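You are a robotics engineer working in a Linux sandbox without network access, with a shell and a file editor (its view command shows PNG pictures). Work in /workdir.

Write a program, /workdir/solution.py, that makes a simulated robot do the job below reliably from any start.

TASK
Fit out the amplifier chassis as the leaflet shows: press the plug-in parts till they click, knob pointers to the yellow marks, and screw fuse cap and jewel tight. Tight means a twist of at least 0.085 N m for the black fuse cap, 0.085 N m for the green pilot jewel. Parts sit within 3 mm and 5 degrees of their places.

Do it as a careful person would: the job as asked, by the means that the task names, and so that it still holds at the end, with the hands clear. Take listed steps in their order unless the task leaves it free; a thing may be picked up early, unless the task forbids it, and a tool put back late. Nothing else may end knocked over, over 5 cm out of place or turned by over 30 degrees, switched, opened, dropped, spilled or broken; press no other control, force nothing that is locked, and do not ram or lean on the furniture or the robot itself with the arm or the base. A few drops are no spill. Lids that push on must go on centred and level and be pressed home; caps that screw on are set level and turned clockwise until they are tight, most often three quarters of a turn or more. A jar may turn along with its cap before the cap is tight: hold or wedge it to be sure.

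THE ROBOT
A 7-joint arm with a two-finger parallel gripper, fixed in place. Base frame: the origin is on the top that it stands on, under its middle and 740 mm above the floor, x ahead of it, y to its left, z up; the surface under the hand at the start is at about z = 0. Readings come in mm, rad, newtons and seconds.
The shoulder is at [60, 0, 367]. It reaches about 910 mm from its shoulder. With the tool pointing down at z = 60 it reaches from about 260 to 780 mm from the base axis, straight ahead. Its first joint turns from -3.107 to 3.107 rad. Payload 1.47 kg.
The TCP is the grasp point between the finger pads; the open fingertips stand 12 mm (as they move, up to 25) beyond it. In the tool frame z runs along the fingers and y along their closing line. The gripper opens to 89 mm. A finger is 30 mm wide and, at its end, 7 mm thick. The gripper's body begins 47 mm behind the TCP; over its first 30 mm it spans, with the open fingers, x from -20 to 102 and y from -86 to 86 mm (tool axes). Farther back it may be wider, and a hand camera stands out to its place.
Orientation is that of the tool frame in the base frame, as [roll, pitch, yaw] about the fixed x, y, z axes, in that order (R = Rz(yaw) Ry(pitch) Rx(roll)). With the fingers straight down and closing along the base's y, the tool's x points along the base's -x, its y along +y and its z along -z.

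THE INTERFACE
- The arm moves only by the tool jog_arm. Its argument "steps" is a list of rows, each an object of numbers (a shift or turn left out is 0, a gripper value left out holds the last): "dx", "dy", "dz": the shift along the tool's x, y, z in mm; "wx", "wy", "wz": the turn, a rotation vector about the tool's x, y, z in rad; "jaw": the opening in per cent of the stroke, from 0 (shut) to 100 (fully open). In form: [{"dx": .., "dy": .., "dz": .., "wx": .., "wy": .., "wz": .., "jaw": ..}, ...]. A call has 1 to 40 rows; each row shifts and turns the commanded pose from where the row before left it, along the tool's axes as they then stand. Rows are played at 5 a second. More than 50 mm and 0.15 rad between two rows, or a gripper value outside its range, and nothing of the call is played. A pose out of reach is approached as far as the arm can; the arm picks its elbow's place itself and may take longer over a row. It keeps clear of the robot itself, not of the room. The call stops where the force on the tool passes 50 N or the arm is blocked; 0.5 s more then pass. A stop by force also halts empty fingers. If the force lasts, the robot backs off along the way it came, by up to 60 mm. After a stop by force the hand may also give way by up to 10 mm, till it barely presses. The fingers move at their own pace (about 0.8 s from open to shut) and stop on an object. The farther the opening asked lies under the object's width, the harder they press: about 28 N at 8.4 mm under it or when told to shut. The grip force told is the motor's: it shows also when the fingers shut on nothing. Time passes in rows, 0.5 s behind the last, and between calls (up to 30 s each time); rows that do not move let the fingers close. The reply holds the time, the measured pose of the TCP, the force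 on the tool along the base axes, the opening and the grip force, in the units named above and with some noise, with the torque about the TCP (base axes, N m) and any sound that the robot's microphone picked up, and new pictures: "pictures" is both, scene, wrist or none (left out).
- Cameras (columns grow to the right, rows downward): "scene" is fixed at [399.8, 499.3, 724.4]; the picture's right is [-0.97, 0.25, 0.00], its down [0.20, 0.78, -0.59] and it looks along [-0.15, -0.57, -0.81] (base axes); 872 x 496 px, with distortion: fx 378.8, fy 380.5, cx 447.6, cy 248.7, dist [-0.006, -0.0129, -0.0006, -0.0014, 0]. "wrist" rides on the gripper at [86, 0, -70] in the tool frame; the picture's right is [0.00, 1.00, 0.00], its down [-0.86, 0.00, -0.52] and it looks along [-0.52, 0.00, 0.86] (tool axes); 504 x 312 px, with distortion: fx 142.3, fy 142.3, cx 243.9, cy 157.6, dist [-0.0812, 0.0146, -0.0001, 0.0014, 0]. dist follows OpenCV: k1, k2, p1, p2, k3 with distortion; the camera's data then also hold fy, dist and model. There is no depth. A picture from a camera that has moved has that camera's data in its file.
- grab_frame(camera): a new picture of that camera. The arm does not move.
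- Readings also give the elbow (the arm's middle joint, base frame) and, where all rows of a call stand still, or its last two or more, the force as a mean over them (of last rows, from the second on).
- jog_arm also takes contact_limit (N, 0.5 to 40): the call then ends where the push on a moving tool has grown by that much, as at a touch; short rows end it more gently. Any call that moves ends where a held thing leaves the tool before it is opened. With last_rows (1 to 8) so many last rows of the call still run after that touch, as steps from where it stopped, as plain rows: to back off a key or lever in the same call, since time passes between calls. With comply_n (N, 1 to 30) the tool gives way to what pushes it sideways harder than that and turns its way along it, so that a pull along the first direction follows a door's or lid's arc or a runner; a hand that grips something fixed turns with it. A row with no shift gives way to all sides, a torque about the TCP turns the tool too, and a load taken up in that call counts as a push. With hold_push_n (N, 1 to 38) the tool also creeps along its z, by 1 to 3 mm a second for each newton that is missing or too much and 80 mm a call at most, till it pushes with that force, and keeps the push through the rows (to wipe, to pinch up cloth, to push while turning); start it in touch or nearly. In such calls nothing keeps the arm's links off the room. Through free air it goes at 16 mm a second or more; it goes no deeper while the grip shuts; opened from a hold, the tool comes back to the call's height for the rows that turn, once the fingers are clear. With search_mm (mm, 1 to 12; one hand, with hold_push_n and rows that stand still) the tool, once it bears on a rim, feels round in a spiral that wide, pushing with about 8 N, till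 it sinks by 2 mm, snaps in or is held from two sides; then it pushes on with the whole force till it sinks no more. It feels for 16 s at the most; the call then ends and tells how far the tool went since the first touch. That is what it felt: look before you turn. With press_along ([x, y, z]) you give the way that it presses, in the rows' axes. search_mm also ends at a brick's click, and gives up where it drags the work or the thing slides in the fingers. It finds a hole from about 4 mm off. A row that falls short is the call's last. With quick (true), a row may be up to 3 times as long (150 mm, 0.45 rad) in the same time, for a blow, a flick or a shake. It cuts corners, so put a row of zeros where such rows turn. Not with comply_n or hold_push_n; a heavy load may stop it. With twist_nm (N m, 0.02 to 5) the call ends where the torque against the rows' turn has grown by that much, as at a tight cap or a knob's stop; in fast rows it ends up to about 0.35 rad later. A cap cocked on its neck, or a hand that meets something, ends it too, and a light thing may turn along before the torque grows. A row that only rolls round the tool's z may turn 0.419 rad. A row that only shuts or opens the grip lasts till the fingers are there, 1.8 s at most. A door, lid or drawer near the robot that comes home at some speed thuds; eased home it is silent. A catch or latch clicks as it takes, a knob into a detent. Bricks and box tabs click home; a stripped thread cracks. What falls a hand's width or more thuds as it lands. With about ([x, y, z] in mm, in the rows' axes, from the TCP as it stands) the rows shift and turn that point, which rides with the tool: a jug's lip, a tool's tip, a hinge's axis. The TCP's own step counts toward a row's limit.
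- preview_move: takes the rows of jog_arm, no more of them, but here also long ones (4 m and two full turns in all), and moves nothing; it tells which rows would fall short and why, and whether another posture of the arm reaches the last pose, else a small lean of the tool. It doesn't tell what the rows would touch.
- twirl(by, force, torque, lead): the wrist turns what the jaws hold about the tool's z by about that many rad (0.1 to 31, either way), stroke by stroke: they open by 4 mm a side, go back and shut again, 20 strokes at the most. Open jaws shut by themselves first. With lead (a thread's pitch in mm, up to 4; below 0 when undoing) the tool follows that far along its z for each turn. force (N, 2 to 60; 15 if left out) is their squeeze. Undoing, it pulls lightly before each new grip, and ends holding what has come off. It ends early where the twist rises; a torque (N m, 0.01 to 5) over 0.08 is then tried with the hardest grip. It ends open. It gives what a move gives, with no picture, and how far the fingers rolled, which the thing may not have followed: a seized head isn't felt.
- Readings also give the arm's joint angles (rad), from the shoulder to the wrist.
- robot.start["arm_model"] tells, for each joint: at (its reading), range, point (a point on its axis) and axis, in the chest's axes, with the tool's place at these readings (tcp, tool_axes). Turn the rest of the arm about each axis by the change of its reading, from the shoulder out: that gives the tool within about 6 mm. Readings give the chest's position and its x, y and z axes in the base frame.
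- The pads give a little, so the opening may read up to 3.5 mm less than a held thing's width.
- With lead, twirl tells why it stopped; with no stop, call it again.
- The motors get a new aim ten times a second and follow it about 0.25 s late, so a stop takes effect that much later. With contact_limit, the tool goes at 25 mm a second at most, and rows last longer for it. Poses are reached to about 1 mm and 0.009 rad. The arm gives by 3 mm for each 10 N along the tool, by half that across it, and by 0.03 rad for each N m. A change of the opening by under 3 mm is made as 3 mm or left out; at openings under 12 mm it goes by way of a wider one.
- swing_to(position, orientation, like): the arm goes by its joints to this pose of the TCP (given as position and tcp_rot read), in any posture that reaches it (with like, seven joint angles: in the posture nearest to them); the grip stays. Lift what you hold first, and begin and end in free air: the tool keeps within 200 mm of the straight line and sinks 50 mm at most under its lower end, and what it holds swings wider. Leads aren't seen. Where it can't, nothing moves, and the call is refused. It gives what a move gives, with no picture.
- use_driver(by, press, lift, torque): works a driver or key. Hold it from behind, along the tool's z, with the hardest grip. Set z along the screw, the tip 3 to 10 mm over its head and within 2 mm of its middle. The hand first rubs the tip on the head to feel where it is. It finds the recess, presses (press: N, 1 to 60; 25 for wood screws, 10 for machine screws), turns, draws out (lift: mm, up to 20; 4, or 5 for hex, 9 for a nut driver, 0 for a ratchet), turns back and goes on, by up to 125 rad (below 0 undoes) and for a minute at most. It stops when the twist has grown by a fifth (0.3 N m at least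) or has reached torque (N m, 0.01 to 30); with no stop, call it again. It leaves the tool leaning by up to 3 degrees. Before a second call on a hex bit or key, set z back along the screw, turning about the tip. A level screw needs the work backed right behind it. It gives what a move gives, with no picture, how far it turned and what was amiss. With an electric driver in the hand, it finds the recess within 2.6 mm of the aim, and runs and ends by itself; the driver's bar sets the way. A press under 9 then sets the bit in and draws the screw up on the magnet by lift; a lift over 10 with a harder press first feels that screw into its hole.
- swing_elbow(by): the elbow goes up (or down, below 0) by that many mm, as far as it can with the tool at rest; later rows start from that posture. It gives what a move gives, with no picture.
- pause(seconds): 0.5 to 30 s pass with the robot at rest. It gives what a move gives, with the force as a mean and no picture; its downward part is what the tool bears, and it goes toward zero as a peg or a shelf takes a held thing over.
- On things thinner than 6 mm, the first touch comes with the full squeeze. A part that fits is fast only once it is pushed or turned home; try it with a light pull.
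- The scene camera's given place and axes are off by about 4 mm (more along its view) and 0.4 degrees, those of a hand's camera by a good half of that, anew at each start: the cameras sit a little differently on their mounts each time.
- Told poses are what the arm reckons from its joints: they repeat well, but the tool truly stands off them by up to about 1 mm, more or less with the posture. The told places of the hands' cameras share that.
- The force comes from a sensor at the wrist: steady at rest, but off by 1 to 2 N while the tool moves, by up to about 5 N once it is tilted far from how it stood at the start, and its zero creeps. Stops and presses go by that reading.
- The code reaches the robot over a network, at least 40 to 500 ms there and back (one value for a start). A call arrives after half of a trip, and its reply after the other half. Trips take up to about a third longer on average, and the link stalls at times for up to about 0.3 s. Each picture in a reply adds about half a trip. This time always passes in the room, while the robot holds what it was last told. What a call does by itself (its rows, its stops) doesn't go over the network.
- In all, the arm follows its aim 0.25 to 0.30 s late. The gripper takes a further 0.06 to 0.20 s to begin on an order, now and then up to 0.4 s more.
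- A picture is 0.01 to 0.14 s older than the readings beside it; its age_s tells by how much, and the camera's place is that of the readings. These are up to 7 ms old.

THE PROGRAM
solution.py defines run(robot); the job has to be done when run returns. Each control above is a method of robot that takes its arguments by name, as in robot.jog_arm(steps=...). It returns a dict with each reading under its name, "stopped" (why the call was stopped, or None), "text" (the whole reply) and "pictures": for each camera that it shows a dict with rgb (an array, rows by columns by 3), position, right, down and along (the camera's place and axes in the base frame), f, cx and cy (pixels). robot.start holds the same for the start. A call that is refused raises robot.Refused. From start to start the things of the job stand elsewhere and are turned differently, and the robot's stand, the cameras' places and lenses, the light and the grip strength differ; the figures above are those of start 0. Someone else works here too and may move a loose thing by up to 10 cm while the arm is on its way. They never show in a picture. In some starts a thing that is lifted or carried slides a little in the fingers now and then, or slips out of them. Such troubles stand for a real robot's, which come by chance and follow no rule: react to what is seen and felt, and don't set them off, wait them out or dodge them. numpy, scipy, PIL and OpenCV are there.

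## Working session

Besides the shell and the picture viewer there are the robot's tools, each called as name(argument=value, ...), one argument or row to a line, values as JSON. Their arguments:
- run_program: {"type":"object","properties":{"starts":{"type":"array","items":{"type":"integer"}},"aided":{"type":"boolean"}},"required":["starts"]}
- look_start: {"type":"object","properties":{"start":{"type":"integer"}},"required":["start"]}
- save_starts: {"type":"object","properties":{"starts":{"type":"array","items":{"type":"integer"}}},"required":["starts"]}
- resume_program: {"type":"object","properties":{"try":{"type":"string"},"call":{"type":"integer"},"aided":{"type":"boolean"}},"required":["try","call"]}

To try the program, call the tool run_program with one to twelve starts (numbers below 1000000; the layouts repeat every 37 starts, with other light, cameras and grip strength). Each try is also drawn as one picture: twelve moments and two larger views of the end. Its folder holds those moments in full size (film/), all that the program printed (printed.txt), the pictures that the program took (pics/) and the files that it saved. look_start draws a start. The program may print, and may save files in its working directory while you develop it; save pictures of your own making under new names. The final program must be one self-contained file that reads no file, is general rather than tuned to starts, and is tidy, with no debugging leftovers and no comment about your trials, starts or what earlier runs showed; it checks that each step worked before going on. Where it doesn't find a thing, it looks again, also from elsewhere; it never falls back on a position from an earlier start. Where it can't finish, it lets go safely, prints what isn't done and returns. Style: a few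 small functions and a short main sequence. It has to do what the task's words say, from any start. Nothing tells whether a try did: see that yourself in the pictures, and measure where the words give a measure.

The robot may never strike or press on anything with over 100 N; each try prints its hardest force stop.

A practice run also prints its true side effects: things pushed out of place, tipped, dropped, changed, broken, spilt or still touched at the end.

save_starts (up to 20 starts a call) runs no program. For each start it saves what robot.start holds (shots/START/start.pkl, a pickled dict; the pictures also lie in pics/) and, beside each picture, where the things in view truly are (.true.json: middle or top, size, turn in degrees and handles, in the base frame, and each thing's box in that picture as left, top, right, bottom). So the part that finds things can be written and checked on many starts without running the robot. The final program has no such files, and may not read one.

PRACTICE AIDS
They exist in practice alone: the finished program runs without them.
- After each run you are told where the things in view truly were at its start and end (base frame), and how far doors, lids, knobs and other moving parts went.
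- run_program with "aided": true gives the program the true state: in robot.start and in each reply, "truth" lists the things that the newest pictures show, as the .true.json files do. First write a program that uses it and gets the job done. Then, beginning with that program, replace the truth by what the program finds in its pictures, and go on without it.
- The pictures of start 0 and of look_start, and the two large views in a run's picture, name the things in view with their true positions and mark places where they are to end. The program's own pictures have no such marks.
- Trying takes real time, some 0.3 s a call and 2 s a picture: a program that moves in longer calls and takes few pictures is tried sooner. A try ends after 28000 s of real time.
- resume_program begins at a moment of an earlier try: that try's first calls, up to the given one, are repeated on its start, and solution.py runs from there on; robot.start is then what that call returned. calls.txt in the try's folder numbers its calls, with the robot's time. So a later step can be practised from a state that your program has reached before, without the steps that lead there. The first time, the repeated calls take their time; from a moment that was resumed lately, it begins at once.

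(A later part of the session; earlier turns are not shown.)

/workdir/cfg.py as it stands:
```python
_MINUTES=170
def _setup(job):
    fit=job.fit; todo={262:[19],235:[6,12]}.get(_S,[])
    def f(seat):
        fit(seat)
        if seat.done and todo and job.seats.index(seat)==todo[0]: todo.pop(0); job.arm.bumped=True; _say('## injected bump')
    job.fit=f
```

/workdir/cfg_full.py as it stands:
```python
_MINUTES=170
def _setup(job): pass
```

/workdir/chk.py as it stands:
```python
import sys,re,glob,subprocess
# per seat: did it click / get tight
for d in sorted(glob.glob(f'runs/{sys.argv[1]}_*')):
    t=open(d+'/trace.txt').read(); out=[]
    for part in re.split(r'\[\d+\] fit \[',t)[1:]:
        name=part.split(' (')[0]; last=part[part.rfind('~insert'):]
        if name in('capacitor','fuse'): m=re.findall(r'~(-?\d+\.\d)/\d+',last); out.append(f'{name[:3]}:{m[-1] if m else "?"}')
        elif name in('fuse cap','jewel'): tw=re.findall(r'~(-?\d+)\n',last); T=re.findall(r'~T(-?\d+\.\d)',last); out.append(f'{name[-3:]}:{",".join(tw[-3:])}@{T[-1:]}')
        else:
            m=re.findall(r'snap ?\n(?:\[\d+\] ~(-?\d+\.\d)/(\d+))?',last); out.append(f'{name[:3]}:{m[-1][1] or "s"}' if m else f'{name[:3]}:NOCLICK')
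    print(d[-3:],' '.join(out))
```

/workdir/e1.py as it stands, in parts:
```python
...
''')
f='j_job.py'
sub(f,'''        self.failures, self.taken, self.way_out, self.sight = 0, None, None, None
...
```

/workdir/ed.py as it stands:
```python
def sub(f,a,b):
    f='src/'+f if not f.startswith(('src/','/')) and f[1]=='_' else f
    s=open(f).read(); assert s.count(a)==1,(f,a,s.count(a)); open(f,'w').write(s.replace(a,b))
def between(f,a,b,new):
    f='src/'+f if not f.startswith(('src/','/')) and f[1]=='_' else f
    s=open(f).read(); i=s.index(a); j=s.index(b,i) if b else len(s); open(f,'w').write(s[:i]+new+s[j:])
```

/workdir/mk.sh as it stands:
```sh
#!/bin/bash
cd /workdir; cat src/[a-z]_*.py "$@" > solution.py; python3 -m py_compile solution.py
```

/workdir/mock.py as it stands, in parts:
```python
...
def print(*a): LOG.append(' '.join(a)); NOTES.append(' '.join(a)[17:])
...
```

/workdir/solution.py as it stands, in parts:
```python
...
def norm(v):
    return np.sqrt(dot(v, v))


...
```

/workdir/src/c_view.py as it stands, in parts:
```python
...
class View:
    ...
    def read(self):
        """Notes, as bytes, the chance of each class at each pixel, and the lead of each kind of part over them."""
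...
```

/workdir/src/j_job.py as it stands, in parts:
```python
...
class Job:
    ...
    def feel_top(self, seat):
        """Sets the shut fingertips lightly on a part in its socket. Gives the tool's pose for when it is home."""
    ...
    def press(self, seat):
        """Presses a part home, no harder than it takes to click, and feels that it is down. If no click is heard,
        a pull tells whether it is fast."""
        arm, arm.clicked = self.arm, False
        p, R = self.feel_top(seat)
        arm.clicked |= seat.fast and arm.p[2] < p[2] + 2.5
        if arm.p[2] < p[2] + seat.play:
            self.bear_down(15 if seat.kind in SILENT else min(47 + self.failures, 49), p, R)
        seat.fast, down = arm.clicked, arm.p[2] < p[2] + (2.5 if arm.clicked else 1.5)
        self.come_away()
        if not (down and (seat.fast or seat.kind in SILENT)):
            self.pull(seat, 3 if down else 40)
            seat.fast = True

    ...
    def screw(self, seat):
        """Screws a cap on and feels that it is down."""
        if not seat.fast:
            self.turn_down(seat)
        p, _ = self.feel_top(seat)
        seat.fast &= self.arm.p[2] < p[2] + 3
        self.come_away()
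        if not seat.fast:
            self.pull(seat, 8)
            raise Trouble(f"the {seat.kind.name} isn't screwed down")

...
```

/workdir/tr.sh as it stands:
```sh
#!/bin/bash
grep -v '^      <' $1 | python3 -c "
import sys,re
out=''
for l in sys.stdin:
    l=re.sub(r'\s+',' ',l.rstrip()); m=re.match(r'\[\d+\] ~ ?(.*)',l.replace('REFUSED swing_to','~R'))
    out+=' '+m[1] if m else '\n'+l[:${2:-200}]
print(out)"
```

run_program(
  starts=[269,294,262,235],
  aided=true,
)

```text
start 269: the program ran to its end; ended at 3353 s after 1698 calls; force stops 0; side effects: none; picture: runs/048_start269/film.png
truly, at the start (base frame, mm): amplifier chassis middle [245.0, 175.0, 51.0], turned -95.0 degrees; blue filter capacitor middle [307.0, -126.0, 49.0], turned 53.0 degrees; blue filter capacitor middle [409.0, -252.0, 31.0], turned 121.0 degrees; white cartridge fuse middle [197.0, -73.0, 21.0], turned -90.0 degrees; black-based output valve middle [382.0, -73.0, 53.0], turned -90.0 degrees; black-based output valve middle [382.0, -130.0, 53.0], turned -90.0 degrees; brown-based rectifier valve middle [272.0, -298.0, 18.0], turned -19.0 degrees; preamp valve middle [443.0, 605.0, 11.0], turned 31.0 degrees; screening can middle [385.0, 631.0, 14.0], turned 32.0 degrees; preamp valve middle [318.0, 490.0, 41.0], turned -90.0 degrees; screening can middle [382.0, 490.0, 50.0], turned -90.0 degrees; preamp valve middle [318.0, 433.0, 41.0], turned -90.0 degrees; screening can middle [422.0, 391.0, 14.0], turned -48.0 degrees; cream pointer knob middle [257.0, 547.0, 28.0], turned -55.0 degrees; cream pointer knob middle [177.0, 408.0, 28.0], turned -30.0 degrees; cream pointer knob middle [101.0, 444.0, 10.0], turned -49.0 degrees
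truly, at the end (base frame, mm): amplifier chassis middle [245.0, 176.0, 51.0], turned -95.0 degrees; blue filter capacitor middle [237.0, 154.0, 83.0], turned 178.0 degrees; blue filter capacitor middle [232.0, 89.0, 83.0], turned -115.0 degrees; black-based output valve middle [314.0, 238.0, 100.0], turned -86.0 degrees; black-based output valve middle [309.0, 173.0, 100.0], turned -26.0 degrees; brown-based rectifier valve middle [303.0, 106.0, 103.0], turned 86.0 degrees; screening can middle [250.0, 276.0, 84.0], turned -133.0 degrees; screening can middle [255.0, 330.0, 84.0], turned -87.0 degrees; screening can middle [246.0, 221.0, 84.0], turned -29.0 degrees; cream pointer knob middle [184.0, 281.0, 65.0], turned -94.0 degrees; cream pointer knob middle [188.0, 336.0, 65.0], turned -97.0 degrees; cream pointer knob middle [179.0, 227.0, 65.0], turned -93.0 degrees; cream pointer knob middle [174.0, 172.0, 65.0], turned -95.0 degrees; red link plug middle [219.0, 25.0, 66.0], turned -41.0 degrees; black fuse cap middle [160.0, 31.0, 75.0], turned 24.0 degrees; green pilot jewel middle [168.0, 97.0, 72.0], turned 52.0 degrees
The chassis is fitted out.

start 294: the program ran to its end; ended at 2935 s after 1639 calls; force stops 0; side effects: none; picture: runs/048_start294/film.png
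truly, at the start (base frame, mm): amplifier chassis middle [237.0, 71.0, 51.0], turned -86.0 degrees; blue filter capacitor middle [240.0, -234.0, 49.0], turned -169.0 degrees; blue filter capacitor middle [300.0, -363.0, 31.0], turned -51.0 degrees; white cartridge fuse middle [147.0, -173.0, 21.0], turned -90.0 degrees; black-based output valve middle [332.0, -173.0, 53.0], turned -90.0 degrees; black-based output valve middle [332.0, -230.0, 53.0], turned -90.0 degrees; brown-based rectifier valve middle [332.0, -287.0, 56.0], turned -90.0 degrees; preamp valve middle [407.0, 498.0, 11.0], turned -22.0 degrees; screening can middle [440.0, 449.0, 14.0], turned -167.0 degrees; preamp valve middle [268.0, 390.0, 41.0], turned -90.0 degrees; screening can middle [332.0, 390.0, 50.0], turned -90.0 degrees; preamp valve middle [268.0, 333.0, 41.0], turned -90.0 degrees; screening can middle [312.0, 339.0, 32.0], turned 133.0 degrees; cream pointer knob middle [207.0, 447.0, 28.0], turned -55.0 degrees; cream pointer knob middle [70.0, 288.0, 10.0], turned -159.0 degrees; cream pointer knob middle [89.0, 428.0, 10.0], turned -43.0 degrees
truly, at the end (base frame, mm): amplifier chassis middle [237.0, 71.0, 51.0], turned -86.0 degrees; blue filter capacitor middle [234.0, 49.0, 83.0], turned 136.0 degrees; blue filter capacitor middle [237.0, -16.0, 83.0], turned 148.0 degrees; black-based output valve middle [301.0, 78.0, 100.0], turned 109.0 degrees; black-based output valve middle [296.0, 143.0, 100.0], turned -26.0 degrees; brown-based rectifier valve middle [305.0, 12.0, 103.0], turned 109.0 degrees; screening can middle [231.0, 116.0, 84.0], turned -70.0 degrees; screening can middle [224.0, 226.0, 84.0], turned -87.0 degrees; screening can middle [227.0, 171.0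, 84.0], turned 154.0 degrees; cream pointer knob middle [160.0, 166.0, 65.0], turned -88.0 degrees; cream pointer knob middle [168.0, 57.0, 65.0], turned -85.0 degrees; cream pointer knob middle [157.0, 221.0, 65.0], turned -88.0 degrees; cream pointer knob middle [164.0, 112.0, 65.0], turned -86.0 degrees; red link plug middle [235.0, -81.0, 66.0], turned -71.0 degrees; black fuse cap middle [175.0, -85.0, 75.0], turned 103.0 degrees; green pilot jewel middle [173.0, -18.0, 72.0], turned 13.0 degrees
The chassis is fitted out.

start 262: the program ran to its end; ended at 2888 s after 1507 calls; force stops 0; side effects: none; picture: runs/048_start262/film.png
truly, at the start (base frame, mm): amplifier chassis middle [346.0, -110.0, 51.0], turned -133.0 degrees; blue filter capacitor middle [174.0, -263.0, 49.0], turned -97.0 degrees; blue filter capacitor middle [78.0, -451.0, 31.0], turned -57.0 degrees; black-based output valve middle [218.0, -322.0, 53.0], turned -135.0 degrees; black-based output valve middle [178.0, -362.0, 53.0], turned -135.0 degrees; brown-based rectifier valve middle [138.0, -402.0, 56.0], turned -135.0 degrees; preamp valve middle [612.0, 162.0, 41.0], turned -135.0 degrees; screening can middle [675.0, 174.0, 14.0], turned 65.0 degrees; preamp valve middle [571.0, 122.0, 41.0], turned -135.0 degrees; screening can middle [601.0, 88.0, 32.0], turned 6.0 degrees; preamp valve middle [531.0, 81.0, 41.0], turned -135.0 degrees; screening can middle [576.0, 36.0, 50.0], turned -135.0 degrees; cream pointer knob middle [569.0, 205.0, 28.0], turned -100.0 degrees; cream pointer knob middle [488.0, 124.0, 28.0], turned -155.0 degrees; cream pointer knob middle [530.0, 309.0, 10.0], turned 97.0 degrees; cream pointer knob middle [397.0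, 240.0, 10.0], turned -10.0 degrees
truly, at the end (base frame, mm): amplifier chassis middle [346.0, -110.0, 51.0], turned -133.0 degrees; blue filter capacitor middle [282.0, -170.0, 83.0], turned -78.0 degrees; blue filter capacitor middle [327.0, -122.0, 83.0], turned 25.0 degrees; black-based output valve middle [394.0, -152.0, 100.0], turned -116.0 degrees; black-based output valve middle [439.0, -104.0, 100.0], turned -70.0 degrees; brown-based rectifier valve middle [348.0, -200.0, 103.0], turned -101.0 degrees; screening can middle [412.0, -35.0, 84.0], turned -87.0 degrees; screening can middle [374.0, -75.0, 84.0], turned -144.0 degrees; screening can middle [450.0, 5.0, 84.0], turned -63.0 degrees; cream pointer knob middle [288.0, -69.0, 65.0], turned -133.0 degrees; cream pointer knob middle [326.0, -29.0, 65.0], turned -133.0 degrees; cream pointer knob middle [401.0, 51.0, 65.0], turned -133.0 degrees; cream pointer knob middle [363.0, 11.0, 65.0], turned -133.0 degrees; red link plug middle [233.0, -212.0, 66.0], turned -145.0 degrees; black fuse cap middle [189.0, -171.0, 75.0], turned 88.0 degrees; green pilot jewel middle [236.0, -124.0, 72.0], turned 93.0 degrees
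The chassis is fitted out.

start 235: the program ran to its end; ended at 4281 s after 1985 calls; force stops 0; side effects: none; picture: runs/048_start235/film.png
truly, at the start (base frame, mm): amplifier chassis middle [248.0, 128.0, 51.0], turned -90.0 degrees; blue filter capacitor middle [410.0, -64.0, 31.0], turned 7.0 degrees; blue filter capacitor middle [349.0, -292.0, 31.0], turned 106.0 degrees; white cartridge fuse middle [197.0, -123.0, 21.0], turned -90.0 degrees; black-based output valve middle [382.0, -123.0, 53.0], turned -90.0 degrees; black-based output valve middle [382.0, -180.0, 53.0], turned -90.0 degrees; brown-based rectifier valve middle [382.0, -237.0, 56.0], turned -90.0 degrees; preamp valve middle [320.0, 558.0, 11.0], turned 35.0 degrees; screening can middle [391.0, 597.0, 14.0], turned -68.0 degrees; preamp valve middle [318.0, 438.0, 41.0], turned -90.0 degrees; screening can middle [400.0, 435.0, 32.0], turned 145.0 degrees; preamp valve middle [318.0, 381.0, 41.0], turned -90.0 degrees; screening can middle [387.0, 361.0, 32.0], turned -100.0 degrees; cream pointer knob middle [256.0, 495.0, 28.0], turned -55.0 degrees; cream pointer knob middle [257.0, 381.0, 28.0], turned -110.0 degrees; cream pointer knob middle [123.0, 496.0, 10.0], turned -143.0 degrees
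truly, at the end (base frame, mm): amplifier chassis middle [248.0, 128.0, 51.0], turned -89.0 degrees; blue filter capacitor middle [243.0, 106.0, 83.0], turned -81.0 degrees; blue filter capacitor middle [243.0, 41.0, 83.0], turned 51.0 degrees; black-based output valve middle [311.0, 197.0, 100.0], turned -41.0 degrees; black-based output valve middle [312.0, 132.0, 100.0], turned -41.0 degrees; brown-based rectifier valve middle [312.0, 65.0, 103.0], turned -41.0 degrees; screening can middle [243.0, 283.0, 84.0], turned 134.0 degrees; screening can middle [244.0, 173.0, 84.0], turned -146.0 degrees; screening can middle [244.0, 228.0, 84.0], turned -15.0 degrees; cream pointer knob middle [177.0, 228.0, 65.0], turned -89.0 degrees; cream pointer knob middle [177.0, 173.0, 65.0], turned -89.0 degrees; cream pointer knob middle [178.0, 118.0, 65.0], turned -89.0 degrees; cream pointer knob middle [176.0, 283.0, 65.0], turned -88.0 degrees; red link plug middle [237.0, -24.0, 67.0], turned -55.0 degrees; black fuse cap middle [177.0, -24.0, 75.0], turned -69.0 degrees; green pilot jewel middle [178.0, 43.0, 72.0], turned 108.0 degrees
The chassis is fitted out.
```

```bash
cd /workdir && python3 chk.py 048; for s in 269 294 262 235; do echo "== $s"; grep -c REFUSED runs/048_start$s/trace.txt; grep -E '!!|##|SHORT|retreat|^\[[0-9]+\] end' runs/048_start$s/trace.txt | cut -c1-170; done; ./tr.sh runs/048_start262/trace.txt 170 | sed -n '/injected/,$p'
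```

```text
235 out:12 out:17 rec:12 cap:0.4 cap:0.5 pre:9 pre:7 out:NOCLICK out:NOCLICK rec:NOCLICK cap:? cap:? pre:NOCLICK pre:NOCLICK pre:8 scr:33 scr:s scr:17 lin:17 fus:-0.3 out:NOCLICK out:NOCLICK rec:NOCLICK cap:? cap:? scr:NOCLICK scr:NOCLICK scr:NOCLICK lin:NOCLICK fus:? cap:14,14,16@['-1.3'] pil:42 wel:13,14,15@['2.0'] kno:32 kno:32 kno:3 kno:30
262 out:12 out:18 rec:14 cap:0.4 cap:0.3 pre:11 pre:7 pre:7 scr:35 scr:25 scr:26 lin:11 fus:0.1 cap:11,13,15@['0.2'] pil:18 wel:12,12,14@['0.9'] kno:35 kno:35 kno:33 kno:33 out:NOCLICK out:NOCLICK rec:NOCLICK cap:? cap:? scr:NOCLICK scr:NOCLICK scr:NOCLICK lin:NOCLICK cap:@[] wel:@[] kno:NOCLICK kno:NOCLICK kno:NOCLICK kno:NOCLICK
269 out:16 out:18 rec:11 cap:0.5 cap:0.4 pre:10 pre:9 pre:8 scr:27 scr:34 scr:25 lin:9 fus:-0.6 cap:9,12,17@['-1.1'] pil:14 wel:11,14,15@['1.2'] kno:33 kno:40 kno:30 kno:25
294 out:16 out:12 rec:16 cap:0.5 cap:0.3 pre:7 pre:7 pre:7 scr:36 scr:19 scr:27 lin:16 fus:-0.3 cap:12,13,15@['0.3'] pil:14 wel:12,14,14@['2.5'] kno:20 kno:21 kno:24 kno:29
== 269
0
[370] ~retreat
[1698] end 71 min, cpu 207 s, rss 247 MB
== 294
4
[1639] end 60 min, cpu 265 s, rss 226 MB
== 262
2
[283] ~retreat
[1265] ## injected bump
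[1507] end 57 min, cpu 236 s, rss 219 MB
== 235
3
[296] ~retreat
[379] ## injected bump
[938] ## injected bump
[1985] end 85 min, cpu 390 s, rss 235 MB
[1265] ## injected bump
[1265] fit [output valve (-68, 65)]
[1322] survey [344.96, -110.454, 3.957] [9.0, 283.0, 55.0] 0 press T-0.2 -0.2/4
[1331] fit [output valve (-3, 65)] press T-0.2 -0.3/3
[1339] fit [rectifier valve (64, 65)] press T0.1 0.1/4
[1347] fit [capacitor (22, -4)] press T0.5 0.3/4 0.3/11 0.3/17
[1357] fit [capacitor (87, -4)] press T0.5 0.6/3 0.5/13 0.5/13 0.5/16
[1368] fit [screening can (-155, -2)] press T1.0 0.9/4
[1378] fit [screening can (-100, -2)] press T1.1 1.0/3
[1386] fit [screening can (-45, -2)] press T0.9 0.9/4
[1396] fit [link plug (152, -10)] press T0.2 0.2/4
[1408] fit [fuse cap (152, -70)] screw T0.1 0.0/4
[1416] fit [jewel (85, -70)] screw T0.6 0.6/3
[1424] fit [knob (-155, -70)] align sh0.4 stroke2.01 tilt0 ptr-0.5 ptr0.5 press T0.9 0.7/6
[1447] fit [knob (-100, -70)] align sh0.4 stroke2.01 tilt0 ptr0.0 ptr-0.5 press T1.0 0.8/5
[1466] fit [knob (-45, -70)] align sh0.3 stroke2.01 tilt0 ptr-0.9 ptr-0.8 press T0.9 0.8/3
[1488] fit [knob (10, -70)] align sh0.5 stroke2.01 tilt0 ptr-1.6 ptr-0.3 press T0.9 0.8/4
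[1507] end 57 min, cpu 236 s, rss 219 MB
```

```bash
cd /workdir && ls -ld --time-style=full-iso runs/048_* runs/048_*/printed.txt | awk '{print $7,$9}' && cat > t101.py <<'EOF'
import re,glob
rows={}
for d in sorted(glob.glob('runs/03[4-9]_*')+glob.glob('runs/04[0-8]_*')):
    try: t=open(d+'/trace.txt').read()
    except FileNotFoundError: continue
    for part in re.split(r'\[\d+\] fit \[',t)[1:]:
        name=part.split(' (')[0]
        if name in('jewel','fuse cap') and '~screw' in part:
            m=re.findall(r'~T(-?\d+\.\d)\n\[\d+\] ~(-?\d+\.\d)/',part[part.rfind('~screw'):]); s=re.findall(r'stroke\S+ tilt(\d+)',part)
            if m and s: rows.setdefault((name,round(int(s[-1])/7.3)*7),[]).append(float(m[-1][1]))
for k in sorted(rows): print(k,sorted(rows[k]))
EOF
python3 t101.py; ./tr.sh runs/048_start294/trace.txt 900 | tail -22 | cut -c1-900
```

```text
01:33:18.498312999 runs/048_start235
01:32:13.154310611 runs/048_start235/printed.txt
01:05:11.030251323 runs/048_start262
01:04:21.310249506 runs/048_start262/printed.txt
01:20:00.222283823 runs/048_start269
01:19:07.342281890 runs/048_start269/printed.txt
01:08:42.226259042 runs/048_start294
01:07:45.274256961 runs/048_start294/printed.txt
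('fuse cap', 0) [0.0, 0.0, 0.1, 0.1, 0.1, 0.2, 0.4, 0.4]
('fuse cap', 7) [-0.1, 0.1, 0.1, 0.1, 0.1, 0.2]
('fuse cap', 14) [-0.6]
('fuse cap', 21) [-1.4]
('fuse cap', 28) [-1.3]
('jewel', 0) [0.2, 0.2, 0.3, 0.3, 0.5, 0.5, 0.5, 0.6, 0.6, 0.7, 0.8]
('jewel', 7) [1.0, 1.1]
('jewel', 21) [2.0, 2.0, 2.4]
[1167] fit [knob (-155, -70)]
[1176] examine <knob [ 88.6 428.3 9.5] up s0.76 v0.0>
[1176] take <knob [ 88.6 428.3 9.5] up s0.76 v0.0> (lean -0 w22.5 o40 s0.0 h6 r1.1) [ 88.6 428.3 31. ] tilt0 insert ptr-44.4 sh0.0 T14.1 search 3 [ 1.2 -0.7 -12.1] align sh0.0 stroke1.22 tilt0 ptr-61.8 F2 ptr-2.6 ptr-0.7 F4 ptr0.7 ptr-0.4 press T2.3 2.3/4 2.0/10 1.8/16 snap 0.7/20
[1234] fit [knob (-100, -70)]
[1244] examine <knob [206.6 447.9 27.5] up s0.58 v0.0>
[1244] take <knob [206.6 447.9 27.5] up s0.58 v0.0> (lean -0 w22.5 o40 s0.0 h6 r2.5) [206.6 447.9 49. ] tilt0 insert ptr-31.4 sh0.4 T13.3 search 3 [ 0.8 -0.2 -10.8] align sh0.0 stroke0.70 tilt14 ptr-155.3 F0 ptr-112.5 F2 ptr-73.4 F2 ptr-33.0 F3 ptr0.3 ptr2.2 press T2.2 2.1/3 1.9/10 1.5/17 snap 0.5/21
[1318] fit [knob (-45, -70)]
[1330] examine <knob [ 46.3 382.4 12.8] [0.75, -0.65, -0.16] s0.70 v0.0>
[1330] take <knob [ 46.3 382.4 12.8] [0.75, -0.65, -0.16] s0.70 v0.0> (lean 90 w22.5 o40 s-5.0 h21 r2.3) [ 57.3 372.9 30.7] tilt9
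[1341] put <knob [ 16.8 477.8 9.5] up s1.00 v0.0> (lean 90 w22.5 o40 s-5.0 h21 r2.3) [ 28.1 484.3 33.7] tilt64 T0.1
[1363] examine <knob [ 15.7 476.3 9.5] up s0.76 v0.0>
[1363] take <knob [ 15.7 476.3 9.5] up s0.76 v0.0> (lean -0 w22.5 o40 s-2.5 h6 r1.6) [ 15.5 473.8 31. ] tilt0 insert ptr175.4 sh0.7 T14.2 search 3 [ 1.3 -0.5 -12.3] align sh0.7 stroke0.70 tilt0 ptr80.4 F1 ptr40.1 F2 ptr-1.2 ptr-2.9 F2 ptr-4.7 ptr-4.7 F2 ptr1.1 ptr-0.4 press T1.9 1.8/5 1.5/13 1.4/18 snap 0.4/24
[1435] fit [knob (10, -70)]
[1449] examine <knob [ 68.9 288. 9.5] [0.0, -0.0, -1.0] s0.63 v0.0>
[1449] take <knob [ 68.9 288. 9.5] [0.0, -0.0, -1.0] s0.63 v0.0> (lean 165 w28.0 o40 s5.0 h10 r2.0) [ 61.4 296.6 33.4] tilt15
[1459] put <knob [ 16.8 477.8 12.8] [-0.86, -0.49, -0.16] s1.00 v0.0> (lean 165 w28.0 o40 s5.0 h10 r2.0) [ 35.7 488.7 27.8] tilt66 T-0.3
[1476] examine <knob [ 15.7 478.3 12.8] [-0.85, -0.5, -0.16] s0.38 v0.0>
[1476] take <knob [ 15.7 478.3 12.8] [-0.85, -0.5, -0.16] s0.38 v0.0> (lean -40 w23.2 o40 s-2.5 h4 r1.9) [ 1.9 470.2 29. ] tilt59
[1488] put <knob [ 16.8 477.8 9.5] up s1.00 v0.0> (lean -40 w23.2 o40 s-2.5 h4 r1.9) [ 28.8 484.7 31.3] tilt23 T1.3
[1506] examine <knob [ 18. 479.6 9.5] up s0.72 v0.0>
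[1506] take <knob [ 18. 479.6 9.5] up s0.72 v0.0> (lean -14 w22.2 o40 s-2.5 h8 r3.8) [ 10.3 475.9 32.2] tilt14 insert ptr-52.1 R sh0.0 T14.5 search 3 [ 4.1 2.4 -13.2] align sh0.4 stroke0.17 tilt14 ptr129.7 F4 ptr118.5 F4 ptr109.9 F4 ptr96.9 F5 ptr84.1 F4 ptr72.6 F3 ptr61.1 F4 ptr46.3 F3 ptr36.1 F4 ptr24.0 F4 ptr8.7 F5 ptr1.6 ptr-0.5 press T2.0 1.8/3 1.5/11 0.8/16(d1.7) 0.4/23(d1.7) snap 0.3/29
[1639] end 60 min, cpu 265 s, rss 226 MB
```

```bash
cd /workdir && python3 - <<'EOF'
from ed import sub
sub('j_job.py','''        p, _ = self.feel_top(seat)
        seat.fast &= self.arm.p[2] < p[2] + 3
''','''        p, R = self.feel_top(seat)
        seat.fast &= self.arm.p[2] < p[2] + 3 + 4 * norm(R[:2, 2])
''')
EOF
cp cfg_full.py cfg.py && ./mk.sh && cp solution.py old/solution_049.py && python3 -m pyflakes solution.py 2>&1 | head; grep -nE "open\(|pickle|import os|truth" solution.py | head; wc -c solution.py
```

```text
python3.13: No module named pyflakes
134812 solution.py
```

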